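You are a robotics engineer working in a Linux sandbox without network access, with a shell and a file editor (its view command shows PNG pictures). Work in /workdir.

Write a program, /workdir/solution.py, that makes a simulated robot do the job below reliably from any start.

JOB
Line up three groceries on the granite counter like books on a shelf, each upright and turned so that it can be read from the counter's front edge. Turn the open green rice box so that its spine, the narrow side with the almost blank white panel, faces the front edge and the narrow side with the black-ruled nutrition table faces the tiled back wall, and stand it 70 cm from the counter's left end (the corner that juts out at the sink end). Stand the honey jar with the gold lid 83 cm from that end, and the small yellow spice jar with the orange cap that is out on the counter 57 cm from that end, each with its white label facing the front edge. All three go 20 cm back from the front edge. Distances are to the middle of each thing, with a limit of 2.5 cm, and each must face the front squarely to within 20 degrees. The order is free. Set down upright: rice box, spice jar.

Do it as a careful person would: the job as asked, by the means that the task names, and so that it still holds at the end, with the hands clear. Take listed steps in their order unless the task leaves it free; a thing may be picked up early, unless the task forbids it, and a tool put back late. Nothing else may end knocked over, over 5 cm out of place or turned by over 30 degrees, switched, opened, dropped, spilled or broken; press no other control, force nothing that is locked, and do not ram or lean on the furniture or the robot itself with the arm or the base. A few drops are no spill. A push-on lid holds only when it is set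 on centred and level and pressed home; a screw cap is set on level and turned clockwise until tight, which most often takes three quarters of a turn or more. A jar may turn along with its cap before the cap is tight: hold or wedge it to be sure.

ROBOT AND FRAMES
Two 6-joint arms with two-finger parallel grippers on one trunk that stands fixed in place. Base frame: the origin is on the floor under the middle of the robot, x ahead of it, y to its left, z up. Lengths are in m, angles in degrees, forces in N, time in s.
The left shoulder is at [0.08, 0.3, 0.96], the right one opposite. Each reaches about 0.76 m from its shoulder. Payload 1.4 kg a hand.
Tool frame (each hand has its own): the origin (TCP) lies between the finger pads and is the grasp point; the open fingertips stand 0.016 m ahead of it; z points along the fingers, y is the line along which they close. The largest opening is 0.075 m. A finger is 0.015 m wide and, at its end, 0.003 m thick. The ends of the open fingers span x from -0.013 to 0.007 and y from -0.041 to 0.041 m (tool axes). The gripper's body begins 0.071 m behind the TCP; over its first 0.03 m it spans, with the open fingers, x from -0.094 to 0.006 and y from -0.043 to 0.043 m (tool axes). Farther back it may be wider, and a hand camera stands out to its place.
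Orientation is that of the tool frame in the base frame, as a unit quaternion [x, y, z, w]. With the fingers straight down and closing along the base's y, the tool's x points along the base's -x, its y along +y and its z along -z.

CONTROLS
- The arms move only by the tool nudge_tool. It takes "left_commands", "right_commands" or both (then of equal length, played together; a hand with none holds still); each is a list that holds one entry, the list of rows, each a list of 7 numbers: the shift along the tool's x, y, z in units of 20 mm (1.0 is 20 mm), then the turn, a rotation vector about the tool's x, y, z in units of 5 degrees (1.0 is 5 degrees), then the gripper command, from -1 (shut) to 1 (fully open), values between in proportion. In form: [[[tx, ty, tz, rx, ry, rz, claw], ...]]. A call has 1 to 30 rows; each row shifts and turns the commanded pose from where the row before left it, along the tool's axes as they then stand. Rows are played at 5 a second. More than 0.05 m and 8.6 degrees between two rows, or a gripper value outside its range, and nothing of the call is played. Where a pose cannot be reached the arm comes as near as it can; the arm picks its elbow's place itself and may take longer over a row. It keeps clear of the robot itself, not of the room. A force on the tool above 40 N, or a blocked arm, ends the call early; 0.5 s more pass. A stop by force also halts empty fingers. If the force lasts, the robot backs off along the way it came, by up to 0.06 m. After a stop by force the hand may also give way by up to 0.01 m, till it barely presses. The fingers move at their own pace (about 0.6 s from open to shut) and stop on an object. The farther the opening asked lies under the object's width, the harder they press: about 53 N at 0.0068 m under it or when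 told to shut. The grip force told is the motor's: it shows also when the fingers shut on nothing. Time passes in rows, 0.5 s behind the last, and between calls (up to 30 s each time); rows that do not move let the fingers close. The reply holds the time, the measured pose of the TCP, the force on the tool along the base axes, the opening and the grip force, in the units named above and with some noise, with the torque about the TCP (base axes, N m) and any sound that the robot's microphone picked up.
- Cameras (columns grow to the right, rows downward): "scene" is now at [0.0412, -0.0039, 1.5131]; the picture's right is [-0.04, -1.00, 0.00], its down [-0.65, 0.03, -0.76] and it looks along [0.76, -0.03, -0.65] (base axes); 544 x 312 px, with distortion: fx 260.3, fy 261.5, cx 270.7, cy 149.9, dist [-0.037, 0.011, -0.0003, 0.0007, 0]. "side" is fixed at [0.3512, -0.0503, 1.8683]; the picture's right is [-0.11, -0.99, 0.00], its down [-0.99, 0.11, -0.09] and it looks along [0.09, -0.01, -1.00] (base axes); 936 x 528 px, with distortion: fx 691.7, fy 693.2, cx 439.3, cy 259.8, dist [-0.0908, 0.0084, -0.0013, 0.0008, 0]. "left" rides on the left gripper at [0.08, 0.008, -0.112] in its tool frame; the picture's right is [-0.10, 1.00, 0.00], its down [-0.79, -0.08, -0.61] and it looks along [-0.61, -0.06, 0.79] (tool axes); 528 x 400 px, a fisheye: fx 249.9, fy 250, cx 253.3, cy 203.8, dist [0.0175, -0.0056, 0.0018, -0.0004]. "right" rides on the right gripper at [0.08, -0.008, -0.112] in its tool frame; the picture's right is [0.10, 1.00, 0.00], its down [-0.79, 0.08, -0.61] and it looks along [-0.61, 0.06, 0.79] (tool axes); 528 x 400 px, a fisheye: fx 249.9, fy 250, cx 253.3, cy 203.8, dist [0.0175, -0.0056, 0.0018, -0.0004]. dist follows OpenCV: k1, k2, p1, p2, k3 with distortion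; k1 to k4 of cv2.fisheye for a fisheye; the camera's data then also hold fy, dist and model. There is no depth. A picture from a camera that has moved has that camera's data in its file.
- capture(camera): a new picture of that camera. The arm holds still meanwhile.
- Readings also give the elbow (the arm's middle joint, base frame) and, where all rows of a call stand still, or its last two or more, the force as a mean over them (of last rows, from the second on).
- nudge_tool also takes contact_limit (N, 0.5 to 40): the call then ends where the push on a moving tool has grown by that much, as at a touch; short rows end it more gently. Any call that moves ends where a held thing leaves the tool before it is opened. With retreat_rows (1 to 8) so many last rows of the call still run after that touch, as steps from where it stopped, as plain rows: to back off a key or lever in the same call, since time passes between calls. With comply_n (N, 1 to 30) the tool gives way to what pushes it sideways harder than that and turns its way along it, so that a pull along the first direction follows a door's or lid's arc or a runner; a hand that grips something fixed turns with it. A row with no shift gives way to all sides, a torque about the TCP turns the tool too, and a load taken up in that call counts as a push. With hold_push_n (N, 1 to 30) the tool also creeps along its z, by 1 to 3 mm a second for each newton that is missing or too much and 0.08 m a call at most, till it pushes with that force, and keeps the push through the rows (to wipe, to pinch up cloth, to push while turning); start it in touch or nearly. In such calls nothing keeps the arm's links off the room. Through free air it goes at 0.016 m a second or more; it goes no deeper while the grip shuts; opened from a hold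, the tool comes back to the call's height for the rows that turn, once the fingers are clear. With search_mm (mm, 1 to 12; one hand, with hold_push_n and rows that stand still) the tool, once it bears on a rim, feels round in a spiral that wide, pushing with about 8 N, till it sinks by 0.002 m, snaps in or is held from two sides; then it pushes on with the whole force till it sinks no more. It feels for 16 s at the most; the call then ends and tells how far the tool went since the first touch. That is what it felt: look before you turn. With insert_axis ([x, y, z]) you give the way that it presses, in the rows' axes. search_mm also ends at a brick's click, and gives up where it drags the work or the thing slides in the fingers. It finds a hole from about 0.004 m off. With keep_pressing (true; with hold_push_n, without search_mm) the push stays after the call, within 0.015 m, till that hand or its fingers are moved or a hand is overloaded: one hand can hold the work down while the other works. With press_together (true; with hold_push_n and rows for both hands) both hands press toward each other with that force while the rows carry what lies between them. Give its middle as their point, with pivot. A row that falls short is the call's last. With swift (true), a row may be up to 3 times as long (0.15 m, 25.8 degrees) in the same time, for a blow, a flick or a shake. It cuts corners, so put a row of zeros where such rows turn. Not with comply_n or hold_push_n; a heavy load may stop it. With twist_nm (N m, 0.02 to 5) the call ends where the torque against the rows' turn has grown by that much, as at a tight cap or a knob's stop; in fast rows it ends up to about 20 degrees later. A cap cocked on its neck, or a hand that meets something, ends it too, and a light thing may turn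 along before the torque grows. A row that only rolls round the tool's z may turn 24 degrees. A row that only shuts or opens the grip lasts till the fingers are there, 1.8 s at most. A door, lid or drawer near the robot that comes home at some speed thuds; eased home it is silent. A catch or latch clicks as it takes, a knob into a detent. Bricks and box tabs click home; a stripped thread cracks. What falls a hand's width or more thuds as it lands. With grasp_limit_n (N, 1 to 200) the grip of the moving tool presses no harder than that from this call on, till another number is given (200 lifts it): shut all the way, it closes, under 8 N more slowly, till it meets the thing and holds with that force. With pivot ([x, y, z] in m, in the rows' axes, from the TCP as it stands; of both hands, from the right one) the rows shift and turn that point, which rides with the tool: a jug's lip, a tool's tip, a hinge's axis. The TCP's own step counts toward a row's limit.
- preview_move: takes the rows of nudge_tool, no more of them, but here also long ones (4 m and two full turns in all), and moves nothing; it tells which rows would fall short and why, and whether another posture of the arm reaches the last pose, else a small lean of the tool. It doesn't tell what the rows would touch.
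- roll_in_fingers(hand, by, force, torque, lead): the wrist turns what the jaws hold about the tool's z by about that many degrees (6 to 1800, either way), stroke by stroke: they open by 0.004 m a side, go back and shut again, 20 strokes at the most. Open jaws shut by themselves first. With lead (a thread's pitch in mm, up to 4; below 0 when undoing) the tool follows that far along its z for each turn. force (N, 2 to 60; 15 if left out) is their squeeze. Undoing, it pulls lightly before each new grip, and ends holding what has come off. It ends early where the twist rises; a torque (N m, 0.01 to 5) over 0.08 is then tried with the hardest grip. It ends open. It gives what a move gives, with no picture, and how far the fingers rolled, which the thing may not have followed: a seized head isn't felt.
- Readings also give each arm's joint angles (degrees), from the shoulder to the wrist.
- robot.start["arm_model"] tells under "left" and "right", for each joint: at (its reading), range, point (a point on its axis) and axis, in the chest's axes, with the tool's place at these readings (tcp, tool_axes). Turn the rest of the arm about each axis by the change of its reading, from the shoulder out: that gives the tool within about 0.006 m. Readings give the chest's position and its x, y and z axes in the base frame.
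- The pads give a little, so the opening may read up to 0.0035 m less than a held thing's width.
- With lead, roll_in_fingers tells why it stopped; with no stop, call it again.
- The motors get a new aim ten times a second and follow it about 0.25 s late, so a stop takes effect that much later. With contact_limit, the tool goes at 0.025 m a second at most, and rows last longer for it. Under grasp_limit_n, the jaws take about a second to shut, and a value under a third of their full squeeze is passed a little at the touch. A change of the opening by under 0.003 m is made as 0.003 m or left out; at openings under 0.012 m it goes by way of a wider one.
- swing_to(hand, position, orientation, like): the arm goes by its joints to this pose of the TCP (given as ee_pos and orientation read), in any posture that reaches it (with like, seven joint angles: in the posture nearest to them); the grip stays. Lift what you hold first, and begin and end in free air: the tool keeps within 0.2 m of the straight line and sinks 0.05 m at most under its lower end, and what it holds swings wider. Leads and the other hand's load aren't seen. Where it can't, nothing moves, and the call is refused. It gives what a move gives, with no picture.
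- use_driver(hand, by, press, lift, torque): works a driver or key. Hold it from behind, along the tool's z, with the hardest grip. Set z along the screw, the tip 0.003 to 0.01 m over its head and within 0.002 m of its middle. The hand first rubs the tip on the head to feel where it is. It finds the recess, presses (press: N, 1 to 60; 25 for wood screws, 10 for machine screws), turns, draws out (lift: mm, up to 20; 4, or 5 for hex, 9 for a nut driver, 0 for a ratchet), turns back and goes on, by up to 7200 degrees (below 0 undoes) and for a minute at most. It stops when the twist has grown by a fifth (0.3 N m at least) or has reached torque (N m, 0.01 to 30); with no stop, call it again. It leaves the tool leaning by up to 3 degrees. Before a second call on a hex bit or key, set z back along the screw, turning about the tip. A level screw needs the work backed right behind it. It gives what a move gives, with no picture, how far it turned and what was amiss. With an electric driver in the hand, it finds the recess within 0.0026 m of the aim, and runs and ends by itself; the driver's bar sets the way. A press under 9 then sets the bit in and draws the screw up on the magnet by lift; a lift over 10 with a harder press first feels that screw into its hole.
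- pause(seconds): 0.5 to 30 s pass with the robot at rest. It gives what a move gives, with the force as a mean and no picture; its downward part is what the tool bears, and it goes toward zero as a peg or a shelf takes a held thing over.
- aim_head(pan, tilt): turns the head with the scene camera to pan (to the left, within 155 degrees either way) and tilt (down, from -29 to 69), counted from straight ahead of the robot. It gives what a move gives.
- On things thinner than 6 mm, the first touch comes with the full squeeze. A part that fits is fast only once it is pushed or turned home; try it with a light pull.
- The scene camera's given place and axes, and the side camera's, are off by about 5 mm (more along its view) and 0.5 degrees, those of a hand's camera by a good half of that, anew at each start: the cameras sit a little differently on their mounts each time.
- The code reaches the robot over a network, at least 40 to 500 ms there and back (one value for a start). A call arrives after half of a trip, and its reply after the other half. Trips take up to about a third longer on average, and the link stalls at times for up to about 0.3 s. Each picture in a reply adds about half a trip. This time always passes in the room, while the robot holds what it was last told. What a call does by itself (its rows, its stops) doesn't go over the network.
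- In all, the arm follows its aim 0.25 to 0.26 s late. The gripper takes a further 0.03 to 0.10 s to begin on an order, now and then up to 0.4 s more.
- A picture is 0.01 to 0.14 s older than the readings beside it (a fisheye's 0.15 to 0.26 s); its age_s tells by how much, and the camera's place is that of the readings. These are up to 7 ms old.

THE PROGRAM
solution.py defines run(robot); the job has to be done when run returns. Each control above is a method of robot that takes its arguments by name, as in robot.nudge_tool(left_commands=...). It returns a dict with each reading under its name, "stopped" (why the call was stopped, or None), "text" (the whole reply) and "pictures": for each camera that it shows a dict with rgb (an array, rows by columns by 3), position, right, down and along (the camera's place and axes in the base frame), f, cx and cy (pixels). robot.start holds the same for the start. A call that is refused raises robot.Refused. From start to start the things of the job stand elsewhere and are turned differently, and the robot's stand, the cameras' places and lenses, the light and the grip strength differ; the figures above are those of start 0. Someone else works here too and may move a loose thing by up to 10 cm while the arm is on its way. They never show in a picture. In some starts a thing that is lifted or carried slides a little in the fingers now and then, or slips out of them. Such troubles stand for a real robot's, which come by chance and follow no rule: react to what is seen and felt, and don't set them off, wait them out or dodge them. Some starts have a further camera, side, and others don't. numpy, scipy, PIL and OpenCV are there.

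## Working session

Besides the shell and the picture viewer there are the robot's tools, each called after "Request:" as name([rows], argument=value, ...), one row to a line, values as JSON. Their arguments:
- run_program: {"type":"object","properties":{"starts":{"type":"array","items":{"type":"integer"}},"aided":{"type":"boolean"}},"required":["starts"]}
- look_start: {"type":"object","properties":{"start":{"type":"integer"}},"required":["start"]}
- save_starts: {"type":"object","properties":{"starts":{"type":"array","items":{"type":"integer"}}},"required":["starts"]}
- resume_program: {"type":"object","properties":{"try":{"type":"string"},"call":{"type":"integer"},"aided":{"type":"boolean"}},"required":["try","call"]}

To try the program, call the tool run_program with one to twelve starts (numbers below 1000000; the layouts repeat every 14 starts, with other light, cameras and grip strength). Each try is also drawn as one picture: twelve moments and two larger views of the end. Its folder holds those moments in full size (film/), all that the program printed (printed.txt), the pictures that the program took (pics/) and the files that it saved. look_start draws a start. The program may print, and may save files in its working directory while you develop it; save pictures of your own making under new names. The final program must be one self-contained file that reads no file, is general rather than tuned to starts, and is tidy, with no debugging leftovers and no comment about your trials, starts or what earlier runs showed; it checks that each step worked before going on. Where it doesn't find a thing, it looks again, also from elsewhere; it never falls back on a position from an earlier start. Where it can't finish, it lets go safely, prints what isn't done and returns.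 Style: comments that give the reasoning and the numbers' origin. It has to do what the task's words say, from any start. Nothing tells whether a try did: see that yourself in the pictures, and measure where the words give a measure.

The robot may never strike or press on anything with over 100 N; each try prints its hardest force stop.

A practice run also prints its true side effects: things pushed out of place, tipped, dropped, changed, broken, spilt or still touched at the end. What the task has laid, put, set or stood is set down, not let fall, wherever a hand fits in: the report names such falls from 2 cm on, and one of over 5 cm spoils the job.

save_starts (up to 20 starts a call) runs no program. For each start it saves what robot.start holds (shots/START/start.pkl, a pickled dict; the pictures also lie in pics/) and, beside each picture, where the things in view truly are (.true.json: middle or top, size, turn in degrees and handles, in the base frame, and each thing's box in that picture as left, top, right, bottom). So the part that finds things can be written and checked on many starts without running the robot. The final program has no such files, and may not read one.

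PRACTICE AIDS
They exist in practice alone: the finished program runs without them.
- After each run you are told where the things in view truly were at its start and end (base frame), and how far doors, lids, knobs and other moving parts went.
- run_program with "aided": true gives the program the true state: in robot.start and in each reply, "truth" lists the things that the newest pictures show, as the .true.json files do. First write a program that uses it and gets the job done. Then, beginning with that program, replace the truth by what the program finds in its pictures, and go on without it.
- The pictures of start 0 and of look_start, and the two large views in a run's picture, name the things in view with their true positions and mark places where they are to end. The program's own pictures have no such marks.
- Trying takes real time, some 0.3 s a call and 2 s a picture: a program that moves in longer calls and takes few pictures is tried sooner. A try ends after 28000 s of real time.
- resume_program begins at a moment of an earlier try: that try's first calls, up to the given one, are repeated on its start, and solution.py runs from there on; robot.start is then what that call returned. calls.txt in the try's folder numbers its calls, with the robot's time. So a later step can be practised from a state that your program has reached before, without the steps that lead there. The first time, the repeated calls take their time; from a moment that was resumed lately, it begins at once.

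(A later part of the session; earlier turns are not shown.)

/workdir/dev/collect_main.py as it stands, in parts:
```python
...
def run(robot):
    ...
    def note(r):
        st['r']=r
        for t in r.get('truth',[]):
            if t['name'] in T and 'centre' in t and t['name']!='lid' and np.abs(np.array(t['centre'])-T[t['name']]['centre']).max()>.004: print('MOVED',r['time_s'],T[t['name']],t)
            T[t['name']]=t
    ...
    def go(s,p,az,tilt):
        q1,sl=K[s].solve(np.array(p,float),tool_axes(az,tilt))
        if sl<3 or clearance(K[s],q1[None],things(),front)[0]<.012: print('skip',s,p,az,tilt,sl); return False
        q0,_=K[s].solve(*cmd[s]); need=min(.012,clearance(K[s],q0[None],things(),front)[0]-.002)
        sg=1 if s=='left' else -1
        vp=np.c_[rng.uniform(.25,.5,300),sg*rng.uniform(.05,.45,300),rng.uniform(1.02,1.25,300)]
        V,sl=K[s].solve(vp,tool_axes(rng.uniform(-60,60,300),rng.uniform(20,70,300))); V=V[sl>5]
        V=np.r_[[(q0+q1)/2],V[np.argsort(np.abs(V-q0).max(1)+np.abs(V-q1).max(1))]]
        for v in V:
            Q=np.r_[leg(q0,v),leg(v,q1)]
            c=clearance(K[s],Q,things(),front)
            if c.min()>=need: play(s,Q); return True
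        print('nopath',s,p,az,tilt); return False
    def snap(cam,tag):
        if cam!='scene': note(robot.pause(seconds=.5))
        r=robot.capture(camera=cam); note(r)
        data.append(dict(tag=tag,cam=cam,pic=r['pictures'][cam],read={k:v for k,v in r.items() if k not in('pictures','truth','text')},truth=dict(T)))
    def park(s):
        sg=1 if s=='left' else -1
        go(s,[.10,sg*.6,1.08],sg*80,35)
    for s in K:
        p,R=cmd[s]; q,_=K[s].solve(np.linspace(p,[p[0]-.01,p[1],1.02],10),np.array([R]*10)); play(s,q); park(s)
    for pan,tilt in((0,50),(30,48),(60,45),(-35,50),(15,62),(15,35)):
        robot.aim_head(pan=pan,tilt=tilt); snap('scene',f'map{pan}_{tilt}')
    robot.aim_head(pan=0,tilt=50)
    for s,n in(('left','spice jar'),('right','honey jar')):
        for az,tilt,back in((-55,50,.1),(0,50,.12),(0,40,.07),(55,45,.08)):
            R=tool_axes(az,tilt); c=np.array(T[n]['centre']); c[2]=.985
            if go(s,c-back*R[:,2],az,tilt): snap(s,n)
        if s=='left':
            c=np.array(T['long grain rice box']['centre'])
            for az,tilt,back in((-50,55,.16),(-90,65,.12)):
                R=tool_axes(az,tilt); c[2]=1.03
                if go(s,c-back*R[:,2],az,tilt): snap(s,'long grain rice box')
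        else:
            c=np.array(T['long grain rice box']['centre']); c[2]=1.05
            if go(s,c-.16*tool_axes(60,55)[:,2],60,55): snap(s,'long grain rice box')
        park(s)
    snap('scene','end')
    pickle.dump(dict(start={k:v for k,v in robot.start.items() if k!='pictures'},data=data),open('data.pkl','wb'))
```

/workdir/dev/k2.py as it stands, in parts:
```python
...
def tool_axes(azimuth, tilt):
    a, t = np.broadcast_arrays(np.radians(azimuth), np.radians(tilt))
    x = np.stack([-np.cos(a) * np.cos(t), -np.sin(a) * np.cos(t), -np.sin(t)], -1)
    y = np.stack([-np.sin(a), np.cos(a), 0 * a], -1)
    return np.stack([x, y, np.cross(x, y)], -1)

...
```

View /workdir/pics/a.png

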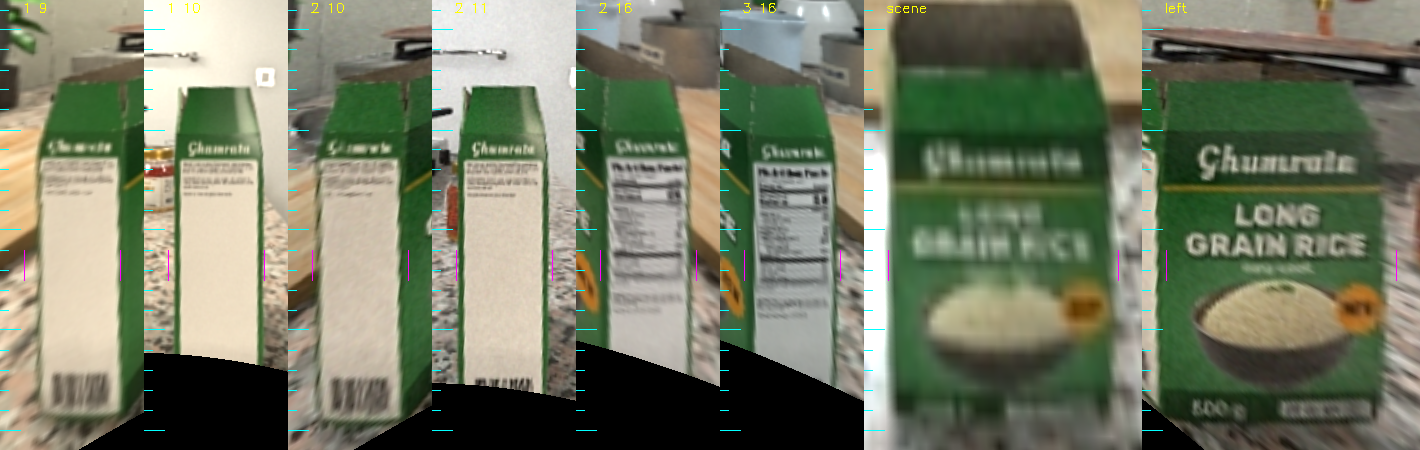

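```bash
cd /workdir; python3 - <<'EOF'
s=open('dev/collect_main.py').read()
s=s.replace("""        r=robot.capture(camera=cam); note(r)
""","""        rd=st['r']; r=robot.capture(camera=cam); note(r); st['r']=rd
""").replace("for k,v in r.items() if k not in('pictures','truth','text')","for k,v in rd.items() if k not in('pictures','truth','text')")
s=s.replace("for pan,tilt in((0,50),(30,48),(60,45),(-35,50),(15,62),(15,35)):","for pan,tilt in((0,50),(30,48),(50,45),(-35,50),(15,62),(15,35)):")
s=s.replace("((-55,50,.1),(0,50,.12),(0,40,.07),(55,45,.08))","((-60,50,.09),(0,45,.09),(50,50,.09))")
s=s.replace("c[2]=.985\n","c[2]=.96 if s=='left' else .99\n")
s=s.replace("""((-50,55,.16),(-90,65,.12)):
                R=tool_axes(az,tilt); c[2]=1.03""","""((-45,50,.16),(-90,62,.11)):
                R=tool_axes(az,tilt); c[2]=1.01""")
s=s.replace("c[2]=1.05\n","c[2]=1.02\n").replace("go(s,[.10,sg*.6,1.08],sg*80,35)","go(s,[.10,sg*.7,1.06],sg*84,35)")
s=s.replace("print('skip',s,p,az,tilt,sl); ","")
open('dev/collect_main.py','w').write(s)
EOF
cat dev/k2.py dev/collect_main.py > solution.py
```

```text
(no output)
```

Request:
run_program(starts=[14,18,20,22,24,25,27], aided=true)

```text
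start 14: the program ran to its end; ended at 65 s after 44 calls; force stops 0; side effects: none; picture: runs/005_start14/film.png
truly, at the start (base frame, m): long grain rice box middle [0.502, -0.081, 0.985], turned -90.0 degrees; counter front strip top [0.48, -0.35, 0.9], turned -90.0 degrees; honey jar middle [0.513, -0.208, 0.948], turned -163.0 degrees; spice jar middle [0.521, 0.228, 0.95], turned 4.0 degrees; lid middle [0.513, -0.208, 0.992], turned -163.0 degrees; lid middle [0.521, 0.228, 0.994], turned 4.0 degrees; top left drawer unit drawer middle [0.593, 0.39, 0.78], slid to 0.0 (shut 0.0, open 0.475); kitchen scale tare button middle [0.654, 0.465, 0.919], slid to -0.0 (shut 0.0, open 0.002); second left drawer unit drawer middle [0.593, 0.39, 0.636], slid to 0.0 (shut 0.0, open 0.475); right pan cupboard door middle [0.394, -0.221, 0.511], turned to 0.0 degrees (shut 0.0, open 108.0); water jug middle [0.72, 0.29, 0.972], turned 110.0 degrees; top right drawer unit drawer middle [0.593, -0.6, 0.78], slid to 0.0 (shut 0.0, open 0.475)
truly, at the end (base frame, m): long grain rice box middle [0.502, -0.081, 0.985], turned -90.0 degrees; counter front strip top [0.48, -0.35, 0.9], turned -90.0 degrees; honey jar middle [0.513, -0.208, 0.948], turned -163.0 degrees; spice jar middle [0.521, 0.228, 0.95], turned 4.0 degrees
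truly, parts that move: top left drawer unit drawer slides from 0 (shut) to 475 (open) mm: 0 at the start, 0 to 0 on the way, 0 at the end; kitchen scale tare button slides from 0 (shut) to 2 (open) mm: -0 at the start, -0 to -0 on the way, -0 at the end; second left drawer unit drawer slides from 0 (shut) to 475 (open) mm: 0 at the start, 0 to 0 on the way, 0 at the end; right pan cupboard door turns from 0 (shut) to 108 (open) degrees: 0 at the start, 0 to 0 on the way, 0 at the end; top right drawer unit drawer slides from 0 (shut) to 475 (open) mm: 0 at the start, 0 to 0 on the way, 0 at the end

start 18: the program ran to its end; ended at 84 s after 44 calls; force stops 0; side effects: none; picture: runs/005_start18/film.png
truly, at the start (base frame, m): long grain rice box middle [0.508, -0.122, 0.985], turned -90.0 degrees; counter front strip top [0.48, -0.35, 0.9], turned -90.0 degrees; honey jar middle [0.549, -0.393, 0.948], turned -127.0 degrees; spice jar middle [0.544, 0.215, 0.95], turned -135.0 degrees; lid middle [0.544, 0.215, 0.994], turned -135.0 degrees; lid middle [0.549, -0.393, 0.992], turned -127.0 degrees; top left drawer unit drawer middle [0.593, 0.39, 0.78], slid to 0.0 (shut 0.0, open 0.475); kitchen scale tare button middle [0.654, 0.465, 0.919], slid to -0.0 (shut 0.0, open 0.002); second left drawer unit drawer middle [0.593, 0.39, 0.636], slid to 0.0 (shut 0.0, open 0.475); right pan cupboard door middle [0.394, -0.221, 0.511], turned to 0.0 degrees (shut 0.0, open 108.0); water jug middle [0.72, 0.29, 0.972], turned 110.0 degrees; top right drawer unit drawer middle [0.593, -0.6, 0.78], slid to 0.0 (shut 0.0, open 0.475)
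truly, at the end (base frame, m): long grain rice box middle [0.508, -0.122, 0.985], turned -90.0 degrees; counter front strip top [0.48, -0.35, 0.9], turned -90.0 degrees; honey jar middle [0.549, -0.393, 0.948], turned -127.0 degrees; spice jar middle [0.544, 0.215, 0.95], turned -135.0 degrees
truly, parts that move: top left drawer unit drawer slides from 0 (shut) to 475 (open) mm: 0 at the start, 0 to 0 on the way, 0 at the end; kitchen scale tare button slides from 0 (shut) to 2 (open) mm: -0 at the start, -0 to -0 on the way, -0 at the end; second left drawer unit drawer slides from 0 (shut) to 475 (open) mm: 0 at the start, 0 to 0 on the way, 0 at the end; right pan cupboard door turns from 0 (shut) to 108 (open) degrees: 0 at the start, 0 to 0 on the way, 0 at the end; top right drawer unit drawer slides from 0 (shut) to 475 (open) mm: 0 at the start, 0 to 0 on the way, 0 at the end; left stove knob turns from 0 (shut) to 165 (open) degrees: 0 at the start, 0 to 0 on the way, 0 at the end

start 20: the program ran to its end; ended at 75 s after 44 calls; force stops 0; side effects: none; picture: runs/005_start20/film.png
truly, at the start (base frame, m): long grain rice box middle [0.456, -0.112, 0.985], turned -90.0 degrees; counter front strip top [0.48, -0.35, 0.9], turned -90.0 degrees; honey jar middle [0.511, -0.278, 0.948], turned -74.0 degrees; spice jar middle [0.519, 0.233, 0.95], turned 125.0 degrees; lid middle [0.511, -0.278, 0.992], turned -73.0 degrees; lid middle [0.519, 0.233, 0.994], turned 125.0 degrees; top left drawer unit drawer middle [0.593, 0.39, 0.78], slid to 0.0 (shut 0.0, open 0.475); kitchen scale tare button middle [0.654, 0.465, 0.919], slid to -0.0 (shut 0.0, open 0.002); second left drawer unit drawer middle [0.593, 0.39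, 0.636], slid to 0.0 (shut 0.0, open 0.475); right pan cupboard door middle [0.394, -0.221, 0.511], turned to 0.0 degrees (shut 0.0, open 108.0); water jug middle [0.72, 0.29, 0.972], turned 110.0 degrees; top right drawer unit drawer middle [0.593, -0.6, 0.78], slid to 0.0 (shut 0.0, open 0.475)
truly, at the end (base frame, m): long grain rice box middle [0.456, -0.112, 0.985], turned -90.0 degrees; counter front strip top [0.48, -0.35, 0.9], turned -90.0 degrees; honey jar middle [0.511, -0.278, 0.948], turned -74.0 degrees; spice jar middle [0.519, 0.233, 0.95], turned 125.0 degrees
truly, parts that move: top left drawer unit drawer slides from 0 (shut) to 475 (open) mm: 0 at the start, 0 to 0 on the way, 0 at the end; kitchen scale tare button slides from 0 (shut) to 2 (open) mm: -0 at the start, -0 to -0 on the way, -0 at the end; second left drawer unit drawer slides from 0 (shut) to 475 (open) mm: 0 at the start, 0 to 0 on the way, 0 at the end; right pan cupboard door turns from 0 (shut) to 108 (open) degrees: 0 at the start, 0 to 0 on the way, 0 at the end; top right drawer unit drawer slides from 0 (shut) to 475 (open) mm: 0 at the start, 0 to 0 on the way, 0 at the end; left stove knob turns from 0 (shut) to 165 (open) degrees: 0 at the start, 0 to 0 on the way, 0 at the end

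start 22: the program ran to its end; ended at 82 s after 44 calls; force stops 0; side effects: none; picture: runs/005_start22/film.png
truly, at the start (base frame, m): long grain rice box middle [0.501, -0.105, 0.985], turned -90.0 degrees; counter front strip top [0.48, -0.35, 0.9], turned -90.0 degrees; honey jar middle [0.549, -0.248, 0.948], turned -120.0 degrees; spice jar middle [0.572, 0.231, 0.95], turned 55.0 degrees; lid middle [0.549, -0.248, 0.992], turned -120.0 degrees; lid middle [0.572, 0.231, 0.994], turned 55.0 degrees; top left drawer unit drawer middle [0.593, 0.39, 0.78], slid to 0.0 (shut 0.0, open 0.475); kitchen scale tare button middle [0.654, 0.465, 0.919], slid to -0.0 (shut 0.0, open 0.002); second left drawer unit drawer middle [0.593, 0.39, 0.636], slid to 0.0 (shut 0.0, open 0.475); right pan cupboard door middle [0.394, -0.221, 0.511], turned to 0.0 degrees (shut 0.0, open 108.0); top right drawer unit drawer middle [0.593, -0.6, 0.78], slid to 0.0 (shut 0.0, open 0.475); water jug middle [0.72, 0.29, 0.972], turned 110.0 degrees
truly, at the end (base frame, m): long grain rice box middle [0.501, -0.105, 0.985], turned -90.0 degrees; counter front strip top [0.48, -0.35, 0.9], turned -90.0 degrees; honey jar middle [0.549, -0.248, 0.948], turned -120.0 degrees; spice jar middle [0.572, 0.231, 0.95], turned 55.0 degrees
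truly, parts that move: top left drawer unit drawer slides from 0 (shut) to 475 (open) mm: 0 at the start, 0 to 0 on the way, 0 at the end; kitchen scale tare button slides from 0 (shut) to 2 (open) mm: -0 at the start, -0 to -0 on the way, -0 at the end; second left drawer unit drawer slides from 0 (shut) to 475 (open) mm: 0 at the start, 0 to 0 on the way, 0 at the end; right pan cupboard door turns from 0 (shut) to 108 (open) degrees: 0 at the start, 0 to 0 on the way, 0 at the end; top right drawer unit drawer slides from 0 (shut) to 475 (open) mm: 0 at the start, 0 to 0 on the way, 0 at the end; blender speed dial turns from 0 (shut) to 120 (open) degrees: 0 at the start, 0 to 0 on the way, 0 at the end; left stove knob turns from 0 (shut) to 165 (open) degrees: 0 at the start, 0 to 0 on the way, 0 at the end

start 24: the program ran to its end; ended at 57 s after 38 calls; force stops 0; side effects: none; picture: runs/005_start24/film.png
truly, at the start (base frame, m): long grain rice box middle [0.469, -0.14, 0.985], turned -90.0 degrees; counter front strip top [0.48, -0.4, 0.9], turned -90.0 degrees; honey jar middle [0.547, -0.388, 0.948], turned -105.0 degrees; spice jar middle [0.562, 0.179, 0.95], turned 150.0 degrees; lid middle [0.547, -0.388, 0.992], turned -105.0 degrees; lid middle [0.562, 0.179, 0.994], turned 150.0 degrees; top left drawer unit drawer middle [0.593, 0.34, 0.78], slid to 0.0 (shut 0.0, open 0.475); kitchen scale tare button middle [0.654, 0.415, 0.919], slid to -0.0 (shut 0.0, open 0.002); second left drawer unit drawer middle [0.593, 0.34, 0.636], slid to 0.0 (shut 0.0, open 0.475); right pan cupboard door middle [0.394, -0.271, 0.511], turned to 0.0 degrees (shut 0.0, open 108.0); water jug middle [0.72, 0.24, 0.972], turned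 110.0 degrees
truly, at the end (base frame, m): long grain rice box middle [0.469, -0.14, 0.985], turned -90.0 degrees; counter front strip top [0.48, -0.4, 0.9], turned -90.0 degrees; honey jar middle [0.547, -0.388, 0.948], turned -105.0 degrees; spice jar middle [0.562, 0.179, 0.95], turned 150.0 degrees
truly, parts that move: top left drawer unit drawer slides from 0 (shut) to 475 (open) mm: 0 at the start, 0 to 0 on the way, 0 at the end; kitchen scale tare button slides from 0 (shut) to 2 (open) mm: -0 at the start, -0 to -0 on the way, -0 at the end; second left drawer unit drawer slides from 0 (shut) to 475 (open) mm: 0 at the start, 0 to 0 on the way, 0 at the end; right pan cupboard door turns from 0 (shut) to 108 (open) degrees: 0 at the start, 0 to 0 on the way, 0 at the end; blender speed dial turns from 0 (shut) to 120 (open) degrees: 0 at the start, 0 to 0 on the way, 0 at the end; left stove knob turns from 0 (shut) to 165 (open) degrees: 0 at the start, 0 to 0 on the way, 0 at the end; top right drawer unit drawer slides from 0 (shut) to 475 (open) mm: 0 at the start, 0 to 0 on the way, 0 at the end

start 25: the program ran to its end; ended at 68 s after 42 calls; force stops 0; side effects: none; picture: runs/005_start25/film.png
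truly, at the start (base frame, m): long grain rice box middle [0.495, -0.173, 0.985], turned -90.0 degrees; counter front strip top [0.48, -0.35, 0.9], turned -90.0 degrees; honey jar middle [0.542, -0.39, 0.948], turned -172.0 degrees; spice jar middle [0.516, 0.22, 0.95], turned -137.0 degrees; lid middle [0.516, 0.22, 0.994], turned -137.0 degrees; lid middle [0.542, -0.39, 0.992], turned -172.0 degrees; top left drawer unit drawer middle [0.593, 0.39, 0.78], slid to 0.0 (shut 0.0, open 0.475); kitchen scale tare button middle [0.654, 0.465, 0.919], slid to -0.0 (shut 0.0, open 0.002); right pan cupboard door middle [0.394, -0.221, 0.511], turned to 0.0 degrees (shut 0.0, open 108.0); second left drawer unit drawer middle [0.593, 0.39, 0.636], slid to 0.0 (shut 0.0, open 0.475); top right drawer unit drawer middle [0.593, -0.6, 0.78], slid to 0.0 (shut 0.0, open 0.475); water jug middle [0.72, 0.29, 0.972], turned 110.0 degrees
truly, at the end (base frame, m): long grain rice box middle [0.495, -0.173, 0.985], turned -90.0 degrees; counter front strip top [0.48, -0.35, 0.9], turned -90.0 degrees; honey jar middle [0.542, -0.39, 0.948], turned -172.0 degrees; spice jar middle [0.516, 0.22, 0.95], turned -137.0 degrees
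truly, parts that move: top left drawer unit drawer slides from 0 (shut) to 475 (open) mm: 0 at the start, 0 to 0 on the way, 0 at the end; kitchen scale tare button slides from 0 (shut) to 2 (open) mm: -0 at the start, -0 to -0 on the way, -0 at the end; right pan cupboard door turns from 0 (shut) to 108 (open) degrees: 0 at the start, 0 to 0 on the way, 0 at the end; second left drawer unit drawer slides from 0 (shut) to 475 (open) mm: 0 at the start, 0 to 0 on the way, 0 at the end; top right drawer unit drawer slides from 0 (shut) to 475 (open) mm: 0 at the start, 0 to 0 on the way, 0 at the end; left stove knob turns from 0 (shut) to 165 (open) degrees: 0 at the start, 0 to 0 on the way, 0 at the end

start 27: the program ran to its end; ended at 75 s after 47 calls; force stops 0; side effects: none; picture: runs/005_start27/film.png
truly, at the start (base frame, m): long grain rice box middle [0.503, 0.018, 0.985], turned -90.0 degrees; counter front strip top [0.48, -0.3, 0.9], turned -90.0 degrees; honey jar middle [0.559, -0.342, 0.948], turned 157.0 degrees; spice jar middle [0.552, 0.289, 0.95], turned 169.0 degrees; lid middle [0.552, 0.289, 0.994], turned 169.0 degrees; lid middle [0.559, -0.342, 0.992], turned 157.0 degrees; top left drawer unit drawer middle [0.593, 0.44, 0.78], slid to 0.0 (shut 0.0, open 0.475); top right drawer unit drawer middle [0.593, -0.55, 0.78], slid to 0.0 (shut 0.0, open 0.475); right pan cupboard door middle [0.394, -0.171, 0.511], turned to 0.0 degrees (shut 0.0, open 108.0); second left drawer unit drawer middle [0.593, 0.44, 0.636], slid to 0.0 (shut 0.0, open 0.475); kitchen scale tare button middle [0.654, 0.515, 0.919], slid to -0.0 (shut 0.0, open 0.002); water jug middle [0.72, 0.34, 0.972], turned 110.0 degrees
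truly, at the end (base frame, m): long grain rice box middle [0.503, 0.018, 0.985], turned -90.0 degrees; counter front strip top [0.48, -0.3, 0.9], turned -90.0 degrees; honey jar middle [0.559, -0.342, 0.948], turned 157.0 degrees; spice jar middle [0.552, 0.289, 0.95], turned 169.0 degrees
truly, parts that move: top left drawer unit drawer slides from 0 (shut) to 475 (open) mm: 0 at the start, 0 to 0 on the way, 0 at the end; top right drawer unit drawer slides from 0 (shut) to 475 (open) mm: 0 at the start, 0 to 0 on the way, 0 at the end; right pan cupboard door turns from 0 (shut) to 108 (open) degrees: 0 at the start, 0 to 0 on the way, 0 at the end; second left drawer unit drawer slides from 0 (shut) to 475 (open) mm: 0 at the start, 0 to 0 on the way, 0 at the end; kitchen scale tare button slides from 0 (shut) to 2 (open) mm: -0 at the start, -0 to -0 on the way, -0 at the end; left stove knob turns from 0 (shut) to 165 (open) degrees: 0 at the start, 0 to 0 on the way, 0 at the end
```

```bash
cd /workdir; cat > dev/p1_camera.py <<'EOF'
import copy
import itertools

import cv2
import numpy as np
from scipy.optimize import least_squares
from scipy.spatial.transform import Rotation

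TOP = 0.90              # height of the counter's top, the usual one of a kitchen
SLAB = 0.023            # thickness of the granite as its front face shows it
CELL = 0.002            # cell of the counter's map, a little finer than a head camera's pixel
UP = np.array([0.0, 0.0, 1.0])


class Trouble(Exception):
    """A step did not work; the message says which."""


def wrap(angle):
    return (angle + 180.0) % 360.0 - 180.0


def heading(angle):
    """The level unit vector that points `angle` degrees left of straight ahead."""
    a = np.radians(angle)
    return np.stack([np.cos(a), np.sin(a), 0 * a], -1)


def bearing(vector):
    return np.degrees(np.arctan2(vector[..., 1], vector[..., 0]))


def length(vector):
    return np.linalg.norm(vector, axis=-1)


def blur(image, sigma):
    return cv2.GaussianBlur(image, (0, 0), sigma)


# ---------------------------------------------------------------- cameras and the counter

class View:
    """One picture with its camera's model and place."""

    def __init__(self, picture):
        self.rgb = np.asarray(picture["rgb"], np.float32)
        self.position = np.array(picture["position"], float)
        columns = np.array([picture[name] for name in ("right", "down", "along")]).T
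        self.axes = Rotation.from_matrix(columns).as_matrix()
        self.focal = np.array([picture["f"], picture.get("fy", picture["f"])])
        self.centre = np.array([picture["cx"], picture["cy"]])
        self.dist = np.r_[picture.get("dist", []), np.zeros(5)]
        self.fisheye = picture.get("model") == "fisheye"

    def moved(self, change):
        """This view with its camera shifted and turned (m, rad) in its own axes."""
        view = copy.copy(self)
        view.position = self.position + self.axes @ change[:3]
        view.axes = self.axes @ Rotation.from_rotvec(change[3:]).as_matrix()
        return view

    def rays(self, points):
        return (points - self.position) @ self.axes

    def ground(self, rays):
        """Where rays, given in the camera's axes, meet the plane of the counter."""
        way = rays @ self.axes.T
        return self.position + way * ((TOP - self.position[2]) / way[:, 2:])

    def project(self, points):
        """Pixels of points, and whether each lies in the picture (OpenCV's lens models)."""
        p, k = self.rays(points), self.dist
        if self.fisheye:
            r = np.hypot(p[..., 0], p[..., 1]) + 1e-12
            t = np.arctan2(r, p[..., 2])
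            t2 = t * t
            xy = p[..., :2] * (t * (1 + t2 * (k[0] + t2 * (k[1] + t2 * (k[2] + t2 * k[3])))) / r)[..., None]
            seen = t < 1.03                     # the image circle ends at 60 degrees
        else:
            x, y = (p[..., i] / np.maximum(p[..., 2], 1e-6) for i in (0, 1))
            r2 = np.minimum(x * x + y * y, 3.0)  # beyond the corners the polynomial folds back
            gain = 1 + r2 * (k[0] + r2 * (k[1] + r2 * k[4]))
            xy = np.stack([x * gain + 2 * k[2] * x * y + k[3] * (r2 + 2 * x * x),
                           y * gain + 2 * k[3] * x * y + k[2] * (r2 + 2 * y * y)], -1)
            seen = r2 < 3.0
        pixel = xy * self.focal + self.centre
        height, width = self.rgb.shape[:2]
        return pixel, seen & (pixel > 1).all(-1) & (pixel < [width - 2, height - 2]).all(-1)

    def sample(self, points, image=None):
        """The picture's (or a derived image's) values at points, zero outside of it."""
        image = self.rgb if image is None else image
        pixel, seen = self.project(points)
        flat = np.where(seen[..., None], pixel, -9).astype(np.float32).reshape(-1, 2)
        block = np.resize(flat, (len(flat) // 1024 + 1, 1024, 2))     # remap wants a picture's shape
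        values = cv2.remap(image, block, None, cv2.INTER_LINEAR).reshape(-1, *image.shape[2:])
        return values[:len(flat)].reshape(seen.shape + image.shape[2:]), seen


def log_grey(view, points):
    rgb, seen = view.sample(points)
    return np.log(rgb.mean(-1) + 15), seen      # the 15 keeps the grain of dark pixels small


def speckle(view, points):
    """The granite's grain (4 to 16 mm) as seen from above, freed of brightness and contrast."""
    grey, seen = log_grey(view, points)
    weight = seen.astype(np.float32)

    def soft(image, sigma):
        return blur(image * weight, sigma) / (blur(weight, sigma) + 1e-6)

    grain = soft(grey, 0.9) - soft(grey, 4)
    return grain / np.sqrt(soft(grain * grain, 8) + 0.02 ** 2) * weight, seen


def match_patches(first, second, usable, points, reach, stride, least):
    """Finds 4 cm patches of one speckle image in another; gives their places in both."""
    half, found = 10, []
    first, second = (np.pad(image, half + reach) for image in (first, second))
    inner = cv2.blur(usable.astype(np.float32), (2 * half + 1,) * 2) > 0.8
    for i, j in np.argwhere(inner[::stride, ::stride]) * stride:
        patch = first[i + reach:i + reach + 2 * half + 1, j + reach:j + reach + 2 * half + 1]
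        window = second[i:i + 2 * (half + reach) + 1, j:j + 2 * (half + reach) + 1]
        fit = cv2.matchTemplate(window, patch, cv2.TM_CCOEFF_NORMED)
        _, best, _, (v, u) = cv2.minMaxLoc(fit)
        if best > least and 0 < min(u, v) and max(u, v) < 2 * reach:
            before, after = fit[[u - 1, u], [v, v - 1]], fit[[u + 1, u], [v, v + 1]]
            du, dv = 0.5 * (before - after) / (before - 2 * best + after - 1e-9) + [u - reach, v - reach]
            found.append([points[i, j], points[i, j] + du * (points[1, 0] - points[0, 0])
                          + dv * (points[0, 1] - points[0, 0])])
    return np.array(found).reshape(-1, 2, 3).transpose(1, 0, 2)


def grain_onset(views, points, before, after):
    """The row of a grid at which smooth paint gives way to granite, or None.

    The grid's rows run along the edge that is sought. Along such a row the granite
    flickers and a cupboard's front does not; the median ignores handles and joints.
    `before` and `after` are the numbers of rows that are compared.
    """
    total, count = 0.0, 0
    for view in views:
        grey, seen = log_grey(view, points)
        flicker = np.median(np.abs(grey[:, 4:] - grey[:, :-4]), axis=1)
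        total, count = total + flicker * seen.all(1), count + seen.all(1)
    level = total / np.maximum(count, 1)
    rows = [i for i in range(before, len(level) - after) if count[i - before:i + after].all()]
    if not rows:
        return None
    log = np.log(level + 0.005)
    row = max(rows, key=lambda i: log[i:i + after].mean() - log[i - before:i].mean())
    low, high = np.median(level[row - 10:row - 2]), np.median(level[row + 2:row + 10])
    if high < 2 * low:
        return None
    # The blurred step lies where an ideal one would give the same sum.
    return row + 3.5 - np.clip((level[row - 4:row + 4] - low) / (high - low), 0, 1).sum()


class Counter:
    """The counter's frame and a map of its granite, made from the head's views.

    The head camera's stated place is off by enough to misplace the corner by 3 cm. The
    error sits in its mount, so it is the same in every view, and only the right
    correction makes the granite of all views coincide.
    """

    def __init__(self, views):
        self.corner, self.back = np.array([0.0, 0.0, TOP]), 0.0
        self.mount = np.zeros(6)
        self.find_edges(views)
        self.calibrate(views)
        views = [view.moved(self.mount) for view in views]
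        self.find_edges(views)
        self.points, self.bare = self.strip()
        grains = [speckle(view, self.points) for view in views]
        count = sum(seen.astype(np.float32) for _, seen in grains)
        self.grain = (sum(grain for grain, _ in grains) / np.maximum(count, 1)).astype(np.float32)
        self.bare &= count > 0

    def place(self, along, depth):
        """The point of the top that lies so far from the left end and from the front edge."""
        return (self.corner + np.multiply.outer(along, heading(self.back - 90))
                + np.multiply.outer(depth, heading(self.back)))

    def measure(self, points):
        offset = points - self.corner
        return offset @ heading(self.back - 90), offset @ heading(self.back)

    def strip(self):
        """A grid over the front of the counter, and its part that holds no board or stove."""
        along, depth = np.meshgrid(np.arange(-0.04, 1.5, CELL), np.arange(-0.04, 0.34, CELL))
        return self.place(along, depth), (along > 0.01) & (depth > 0.005) & (depth < 0.29)

    def find_edges(self, views):
        # The head sees the slab's front face too, so the granite ends at that face's lower edge.
        xs, marks = np.arange(0.08, 0.85, CELL), []
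        for y in np.arange(-0.55, 0.56, 0.05):
            x, across = np.meshgrid(xs, y + np.arange(-0.06, 0.06, CELL), indexing="ij")
            row = grain_onset(views, np.stack([x, across, 0 * x + TOP - SLAB], -1), 25, 40)
            if row is not None:
                marks.append([y, xs[0] + row * CELL])
        y, x = np.array(marks).reshape(-1, 2).T
        lines = [np.polyfit(y[list(pair)], x[list(pair)], 1) for pair in itertools.combinations(range(len(y)), 2)]
        on_line = max((np.abs(np.polyval(line, y) - x) < 0.004 for line in lines), key=np.sum, default=y < -9)
        if on_line.sum() < 8:
            raise Trouble("the counter's front edge was not found")
        slope, ahead = np.polyfit(y[on_line], x[on_line], 1)
        self.corner, self.back = np.array([ahead, 0.0, TOP]), -np.degrees(np.arctan(slope))
        # The corner juts out 14 cm before the sink's counter; left of it there is no granite.
        alongs = np.arange(-1.2, 0.0, CELL)
        along, depth = np.meshgrid(alongs, np.arange(0.01, 0.125, CELL), indexing="ij")
        row = grain_onset(views, self.place(along, depth), 30, 100)
        if row is None:
            raise Trouble("the counter's left end was not found")
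        self.corner = self.place(alongs[0] + row * CELL, 0.0)

    def calibrate(self, views):
        points, bare = self.strip()
        for reach in (14, 3):
            now = [view.moved(self.mount) for view in views]
            grains = [speckle(view, points) for view in now]
            pairs = []
            for i, j in itertools.combinations(range(len(now)), 2):
                usable = bare & grains[i][1] & grains[j][1]
                a, b = match_patches(grains[i][0], grains[j][0], usable, points, reach, 16, 0.7)
                pairs.append((i, now[i].rays(a), j, now[j].rays(b)))

            def misfit(mount):
                # Weighed by a patch's accuracy (0.5 mm) and the mount's stated errors.
                trial = [view.moved(mount) for view in views]
                gaps = [(trial[i].ground(a) - trial[j].ground(b))[:, :2].ravel() for i, a, j, b in pairs]
                return np.r_[np.concatenate(gaps) / 0.0005, mount[:3] / 0.005, mount[3:] / np.radians(0.5)]

            fit = least_squares(misfit, self.mount, loss="cauchy", x_scale=0.01)
            self.mount = fit.x
        if (np.abs(fit.fun) < 2).sum() < 400:
            raise Trouble("the head's views of the counter do not fit together")

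    def locate(self, view):
        """A hand camera's view, moved to where its granite fits the map; None if it doesn't."""
        ahead = view.position + 0.17 * heading(bearing(view.axes[:, 2]))
        column = int((self.measure(ahead)[0] + 0.04) / CELL)
        near = np.s_[:, max(0, column - 130):max(2, column + 130)]
        points, grain, bare = self.points[near], self.grain[near], self.bare[near]
        change, chance = np.zeros(6), np.random.default_rng(0)
        for reach in (22, 8, 3):                # 6 degrees move the granite by some 4 cm
            now = view.moved(change)
            own, seen = speckle(now, points)
            steep = now.position[2] - TOP > 0.22 * length(points - now.position)
            a, b = match_patches(own, grain, seen & steep & bare, points, reach, 6, 0.45)
            if len(a) < 15:
                return None
            agree = np.ones(len(a), bool)
            if reach > 10:                      # a wide search has many false matches: RANSAC
                source, agree = np.c_[a[:, :2], np.ones(len(a))], ~agree
                for _ in range(500):
                    three = chance.choice(len(a), 3, replace=False)
                    warp = np.linalg.lstsq(source[three], b[three, :2], rcond=None)[0]
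                    close = length(source @ warp - b[:, :2]) < 0.003
                    if np.abs(warp[:2] - np.eye(2)).max() < 0.35 and close.sum() > agree.sum():
                        agree = close
            rays, targets = now.rays(a[agree]), b[agree]

            def misfit(c):
                gaps = (view.moved(c).ground(rays) - targets)[:, :2]
                return np.r_[gaps.ravel() / 0.001, c[:3] / 0.01, c[3:] / np.radians(3.5)]

            fit = least_squares(misfit, change, x_scale=0.01, loss="cauchy" if reach < 10 else "soft_l1")
            change = fit.x
        self.inl = int((length(fit.fun[:-6].reshape(-1, 2)) < 1.5).sum())
        fitting = (length(fit.fun[:-6].reshape(-1, 2)) < 1.5).sum()
        return view.moved(change) if fitting >= max(25, 0.5 * len(a)) else None
EOF
cat > dev/t_counter.py <<'EOF'
import pickle,sys,json,time,glob
sys.path.insert(0,'dev')
from p1_camera import *
np.set_printoptions(precision=1,suppress=True,linewidth=200)
for f in sorted(glob.glob('runs/00[45]*/data.pkl')):
    P=pickle.load(open(f,'rb')); D=P['data']; s=int(f.split('start')[1].split('/')[0])
    st=D[0]['truth']['counter front strip']['top']; cx,cy=st[0]-.13,st[1]+.995
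    vs=[View(d['pic']) for d in D[:6]]
    t=time.time(); C=Counter(vs); t=time.time()-t
    ns=[]
    for d in D:
        v=View(d['pic']); C.inl=0
        d['view']=v.moved(C.mount) if d['cam']=='scene' else C.locate(v)
        if d['cam']!='scene': ns.append(C.inl if d['view'] else -C.inl)
        d['raw']=v; del d['pic']
    print(s,'corner err',(C.corner[:2]-[cx,cy])*1000,'back',round(C.back,2),'mount',C.mount[:3]*1000,np.degrees(C.mount[3:]),round(t,1),ns)
    pickle.dump((C,D,P['start']),open(f'dev/loc{s}.pkl','wb'))
EOF
python3 dev/t_counter.py
```

```text
1 corner err [-2.1 -1.6] back 0.06 mount [ 4.6 -1.7  9.8] [-0.2  0.5  0.4] 2.0 [325, 480, 443, 202, 138, 403, 476, 406, 139]
2 corner err [-0.1  3.1] back 0.13 mount [ 1.2  0.9 -4.8] [-0.1 -0.5  0.7] 1.9 [425, 597, 533, 475, 202, 200, 367, 365, 319, 307, 175]
3 corner err [-0.7  1.7] back 0.09 mount [0.5 4.4 1.7] [ 0.   0.1 -0.3] 1.9 [379, 573, 512, 484, 205, 160, 368, 483, 434, 314, 125]
14 corner err [-0.4  1.1] back 0.02 mount [ 3.2 -2.2 -8. ] [ 0.  -0.1 -0. ] 1.8 [413, 577, 505, 247, 147, 330, 265, 178]
18 corner err [-2.8  0.4] back 0.02 mount [1.8 0.3 3.4] [-0.2  0.2  0.2] 1.7 [418, 483, 497, 231, 183, 360, 334, 191]
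20 corner err [-1.6  2.5] back 0.03 mount [ 6.  -2.  -4.7] [-0.4  0.2 -0.3] 1.8 [438, 630, 520, 242, 111, 275, 227, 120]
22 corner err [-2.   2.6] back 0.04 mount [ 1.2 -2.7  7.3] [-0.4 -0.3  0.5] 1.7 [451, 447, 452, 256, 162, 267, 267, 190]
24 corner err [-0.5  1.2] back 0.03 mount [-6.1 -1.   4.3] [0.1 0.2 0.6] 1.8 [423, 408, 172, 148, 266, 136]
25 corner err [-3.  2.] back 0.05 mount [-4.3 -0.7  6.2] [-0.5  0.5 -0.1] 1.8 [403, 516, 491, 181, 164, 273, 161]
27 corner err [-0.2  2.6] back 0.03 mount [  1.4   2.5 -10.9] [ 0.4 -0.1  0.1] 1.7 [394, 413, 482, 209, 204, 338, 384, 334, 193]
```

```bash
cd /workdir; sed -i 's/^SLAB = 0.023 /SLAB = 0.025 /' dev/p1_camera.py; cat > dev/t.py <<'EOF'
import pickle,sys,glob
sys.path.insert(0,'dev')
from p1_camera import *
import collections
np.set_printoptions(precision=2,suppress=True,linewidth=200)
S=collections.defaultdict(list)
def cyl(c,r,z0,z1,a0,a1,yaw,v):
    z,a=np.meshgrid(np.linspace(z0,z1,8),np.arange(a0,a1,4.)); N=heading(a+yaw-90); P=c+r*N+z[...,None]*UP
    to=v.position-P; to[...,2]=0; ok=(to*N).sum(-1)/length(to)>.6
    return P[ok]
for f in sorted(glob.glob('dev/loc*.pkl')):
    C,D,_=pickle.load(open(f,'rb'))
    for k,d in enumerate(D):
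        if d['cam']=='scene' and k>0: continue
        v=d['view']; pts=C.points[C.bare][::7]; 
        g,seen=v.sample(pts,blur(v.rgb,3)); 
        if d['cam']!='scene': seen&=length(pts-v.position)<.45
        W=np.median(g[seen],0); cam='scene' if d['cam']=='scene' else 'hand'
        S[cam,'granite_abs'].append(W)
        def add(n,P):
            if len(P)<10: return
            x,seen=v.sample(P); 
            if seen.all(): S[cam,n].append(np.median(x,0)/W)
        T=d['truth']
        def foot(n): c=np.array(T[n]['centre']); c[2]=TOP; return c,T[n]['yaw']
        if cam=='scene' or d['tag']=='spice jar':
            c,y=foot('spice jar')
            add('cap',cyl(c,.0195,.088,.1,0,360,y,v)); add('captop',c+[0,0,.103]+.01*heading(np.arange(0,360,20.)))
            add('turm',cyl(c,.0215,.06,.066,0,360,y,v)); add('turmlow',cyl(c,.0215,.015,.05,140,220,y,v)); add('spaper',cyl(c,.0215,.014,.028,-120,70,y,v))
            add('stext',cyl(c,.0215,.037,.042,-40,40,y,v))
        if cam=='scene' or d['tag']=='honey jar':
            c,y=foot('honey jar')
            add('lid',cyl(c,.03,.087,.097,0,360,y,v)); add('lidtop',c+[0,0,.099]+.018*heading(np.arange(0,360,20.)))
            add('honey',cyl(c,.035,.06,.068,0,360,y,v)); add('honeylow',cyl(c,.035,.02,.05,105,255,y,v)); add('hpaper',cyl(c,.035,.014,.028,-90,60,y,v))
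            add('htext',cyl(c,.035,.036,.043,-33,33,y,v))
        if cam=='scene' or (d['tag'].startswith('long') and abs(bearing(v.axes[:,2]))<70):
            c,y=foot('long grain rice box'); u=np.linspace(-.05,.05,20)[:,None]*[0,1,0]
            add('flap',c+[-.02,0,.158]+u);add('dgreen',c+[-.022,0,.145]+u);add('green',c+[-.022,0,.115]+u)
        if cam=='scene': add('board',C.place(np.linspace(.55,.65,20),.42)+[0,0,.018])
for k,v in S.items():
    v=np.array(v); a=np.log((v[:,0]+.03)/(v[:,1]+.03)); b=np.log((v[:,1]+.03)/(v[:,2]+.03)); q=lambda x:np.percentile(x,[0,50,100])
    print(f'{k[0]:5s} {k[1]:11s} {len(v):3d}',np.median(v,0),' a',q(a),' b',q(b),' max',q(v.max(1)))
EOF
python3 dev/t.py
```

```text
scene granite_abs  10 [118.5  107.92 101.55]  a [-0.01  0.09  0.21]  b [0.   0.09 0.13]  max [106.57 118.5  135.49]
scene cap          10 [1.08 0.6  0.22]  a [0.53 0.57 0.61]  b [0.83 0.93 1.04]  max [0.98 1.08 1.13]
scene captop       10 [1.42 0.81 0.3 ]  a [0.53 0.55 0.57]  b [0.77 0.92 0.96]  max [1.4  1.42 1.51]
scene turm         10 [0.95 0.71 0.3 ]  a [0.26 0.31 0.33]  b [0.6  0.8  0.91]  max [0.89 0.95 1.01]
scene spaper        7 [1.03 1.08 1.1 ]  a [-0.04 -0.04 -0.03]  b [-0.03 -0.02 -0.01]  max [1.05 1.1  1.18]
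scene stext         6 [1.07 1.07 1.06]  a [-0.02 -0.    0.02]  b [-0.02  0.01  0.03]  max [0.99 1.08 1.31]
scene lid          10 [0.77 0.61 0.3 ]  a [0.19 0.22 0.26]  b [0.56 0.65 0.75]  max [0.68 0.77 0.85]
scene lidtop       10 [1.9  2.05 1.65]  a [-0.11 -0.01  0.12]  b [0.02 0.22 0.65]  max [1.12 2.05 2.25]
scene honey        10 [0.68 0.33 0.3 ]  a [0.54 0.66 0.79]  b [0.04 0.1  0.19]  max [0.51 0.68 0.82]
scene honeylow      3 [0.68 0.3  0.17]  a [0.62 0.76 0.94]  b [0.38 0.51 0.59]  max [0.58 0.68 0.74]
scene hpaper        9 [0.94 0.97 0.97]  a [-0.04 -0.04 -0.02]  b [-0.02 -0.    0.02]  max [0.78 0.97 1.21]
scene flap         10 [0.24 0.62 0.32]  a [-0.94 -0.91 -0.81]  b [0.6  0.64 0.67]  max [0.52 0.62 0.68]
scene dgreen       10 [0.17 0.44 0.21]  a [-0.95 -0.83 -0.71]  b [0.56 0.64 0.74]  max [0.36 0.44 0.5 ]
scene green        10 [0.4  0.6  0.34]  a [-0.56 -0.3  -0.23]  b [0.4  0.54 0.64]  max [0.5  0.6  0.77]
scene board        10 [1.38 1.23 1.06]  a [0.08 0.1  0.11]  b [0.14 0.15 0.16]  max [1.29 1.38 1.4 ]
hand  granite_abs  85 [116.27 107.46  98.22]  a [-0.05  0.08  0.15]  b [-0.02  0.09  0.19]  max [ 84.83 116.27 158.58]
hand  cap          31 [1.   0.54 0.18]  a [0.55 0.6  0.65]  b [0.78 0.92 1.1 ]  max [0.67 1.   1.11]
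hand  captop       31 [1.44 0.93 0.64]  a [0.21 0.41 0.53]  b [0.08 0.36 0.8 ]  max [1.29 1.44 1.53]
hand  turm         31 [0.89 0.63 0.23]  a [0.3  0.33 0.37]  b [0.75 0.9  1.12]  max [0.6  0.89 1.07]
hand  turmlow      12 [0.97 0.69 0.24]  a [0.3  0.35 0.38]  b [0.62 0.91 1.1 ]  max [0.6  0.97 1.2 ]
hand  spaper       26 [0.95 1.01 1.02]  a [-0.06 -0.03  0.01]  b [-0.06 -0.02  0.05]  max [0.64 1.04 1.22]
hand  flap         20 [0.4  0.71 0.48]  a [-0.69 -0.59 -0.25]  b [0.09 0.4  0.49]  max [0.57 0.71 1.11]
hand  dgreen       20 [0.34 0.53 0.4 ]  a [-0.7  -0.42 -0.31]  b [0.11 0.24 0.53]  max [0.42 0.53 0.67]
hand  green        20 [0.48 0.69 0.43]  a [-0.68 -0.35 -0.1 ]  b [0.25 0.45 0.67]  max [0.56 0.69 0.86]
hand  lid          24 [0.69 0.57 0.24]  a [0.16 0.19 0.21]  b [0.73 0.78 0.89]  max [0.6  0.69 0.92]
hand  lidtop       24 [1.   0.89 0.54]  a [0.07 0.11 0.13]  b [0.39 0.47 0.56]  max [0.8  1.   1.65]
hand  honey        24 [0.61 0.32 0.3 ]  a [0.17 0.53 0.83]  b [0.   0.06 0.19]  max [0.41 0.61 0.85]
hand  honeylow     13 [0.51 0.24 0.18]  a [0.54 0.71 0.92]  b [0.1  0.22 0.38]  max [0.44 0.51 0.78]
hand  hpaper       16 [0.95 0.98 0.98]  a [-0.04 -0.03 -0.01]  b [-0.04 -0.01  0.01]  max [0.89 0.98 1.17]
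hand  htext        12 [0.89 0.82 0.68]  a [0.02 0.06 0.1 ]  b [0.07 0.17 0.23]  max [0.82 0.89 1.08]
scene htext         7 [0.91 0.91 0.85]  a [-0.01  0.    0.02]  b [0.04 0.1  0.1 ]  max [0.69 0.91 1.05]
hand  stext        13 [1.01 0.89 0.79]  a [0.07 0.1  0.14]  b [0.05 0.11 0.16]  max [0.6  1.01 1.12]
scene turmlow       4 [0.95 0.68 0.28]  a [0.31 0.32 0.33]  b [0.78 0.83 0.86]  max [0.91 0.95 1.17]
```

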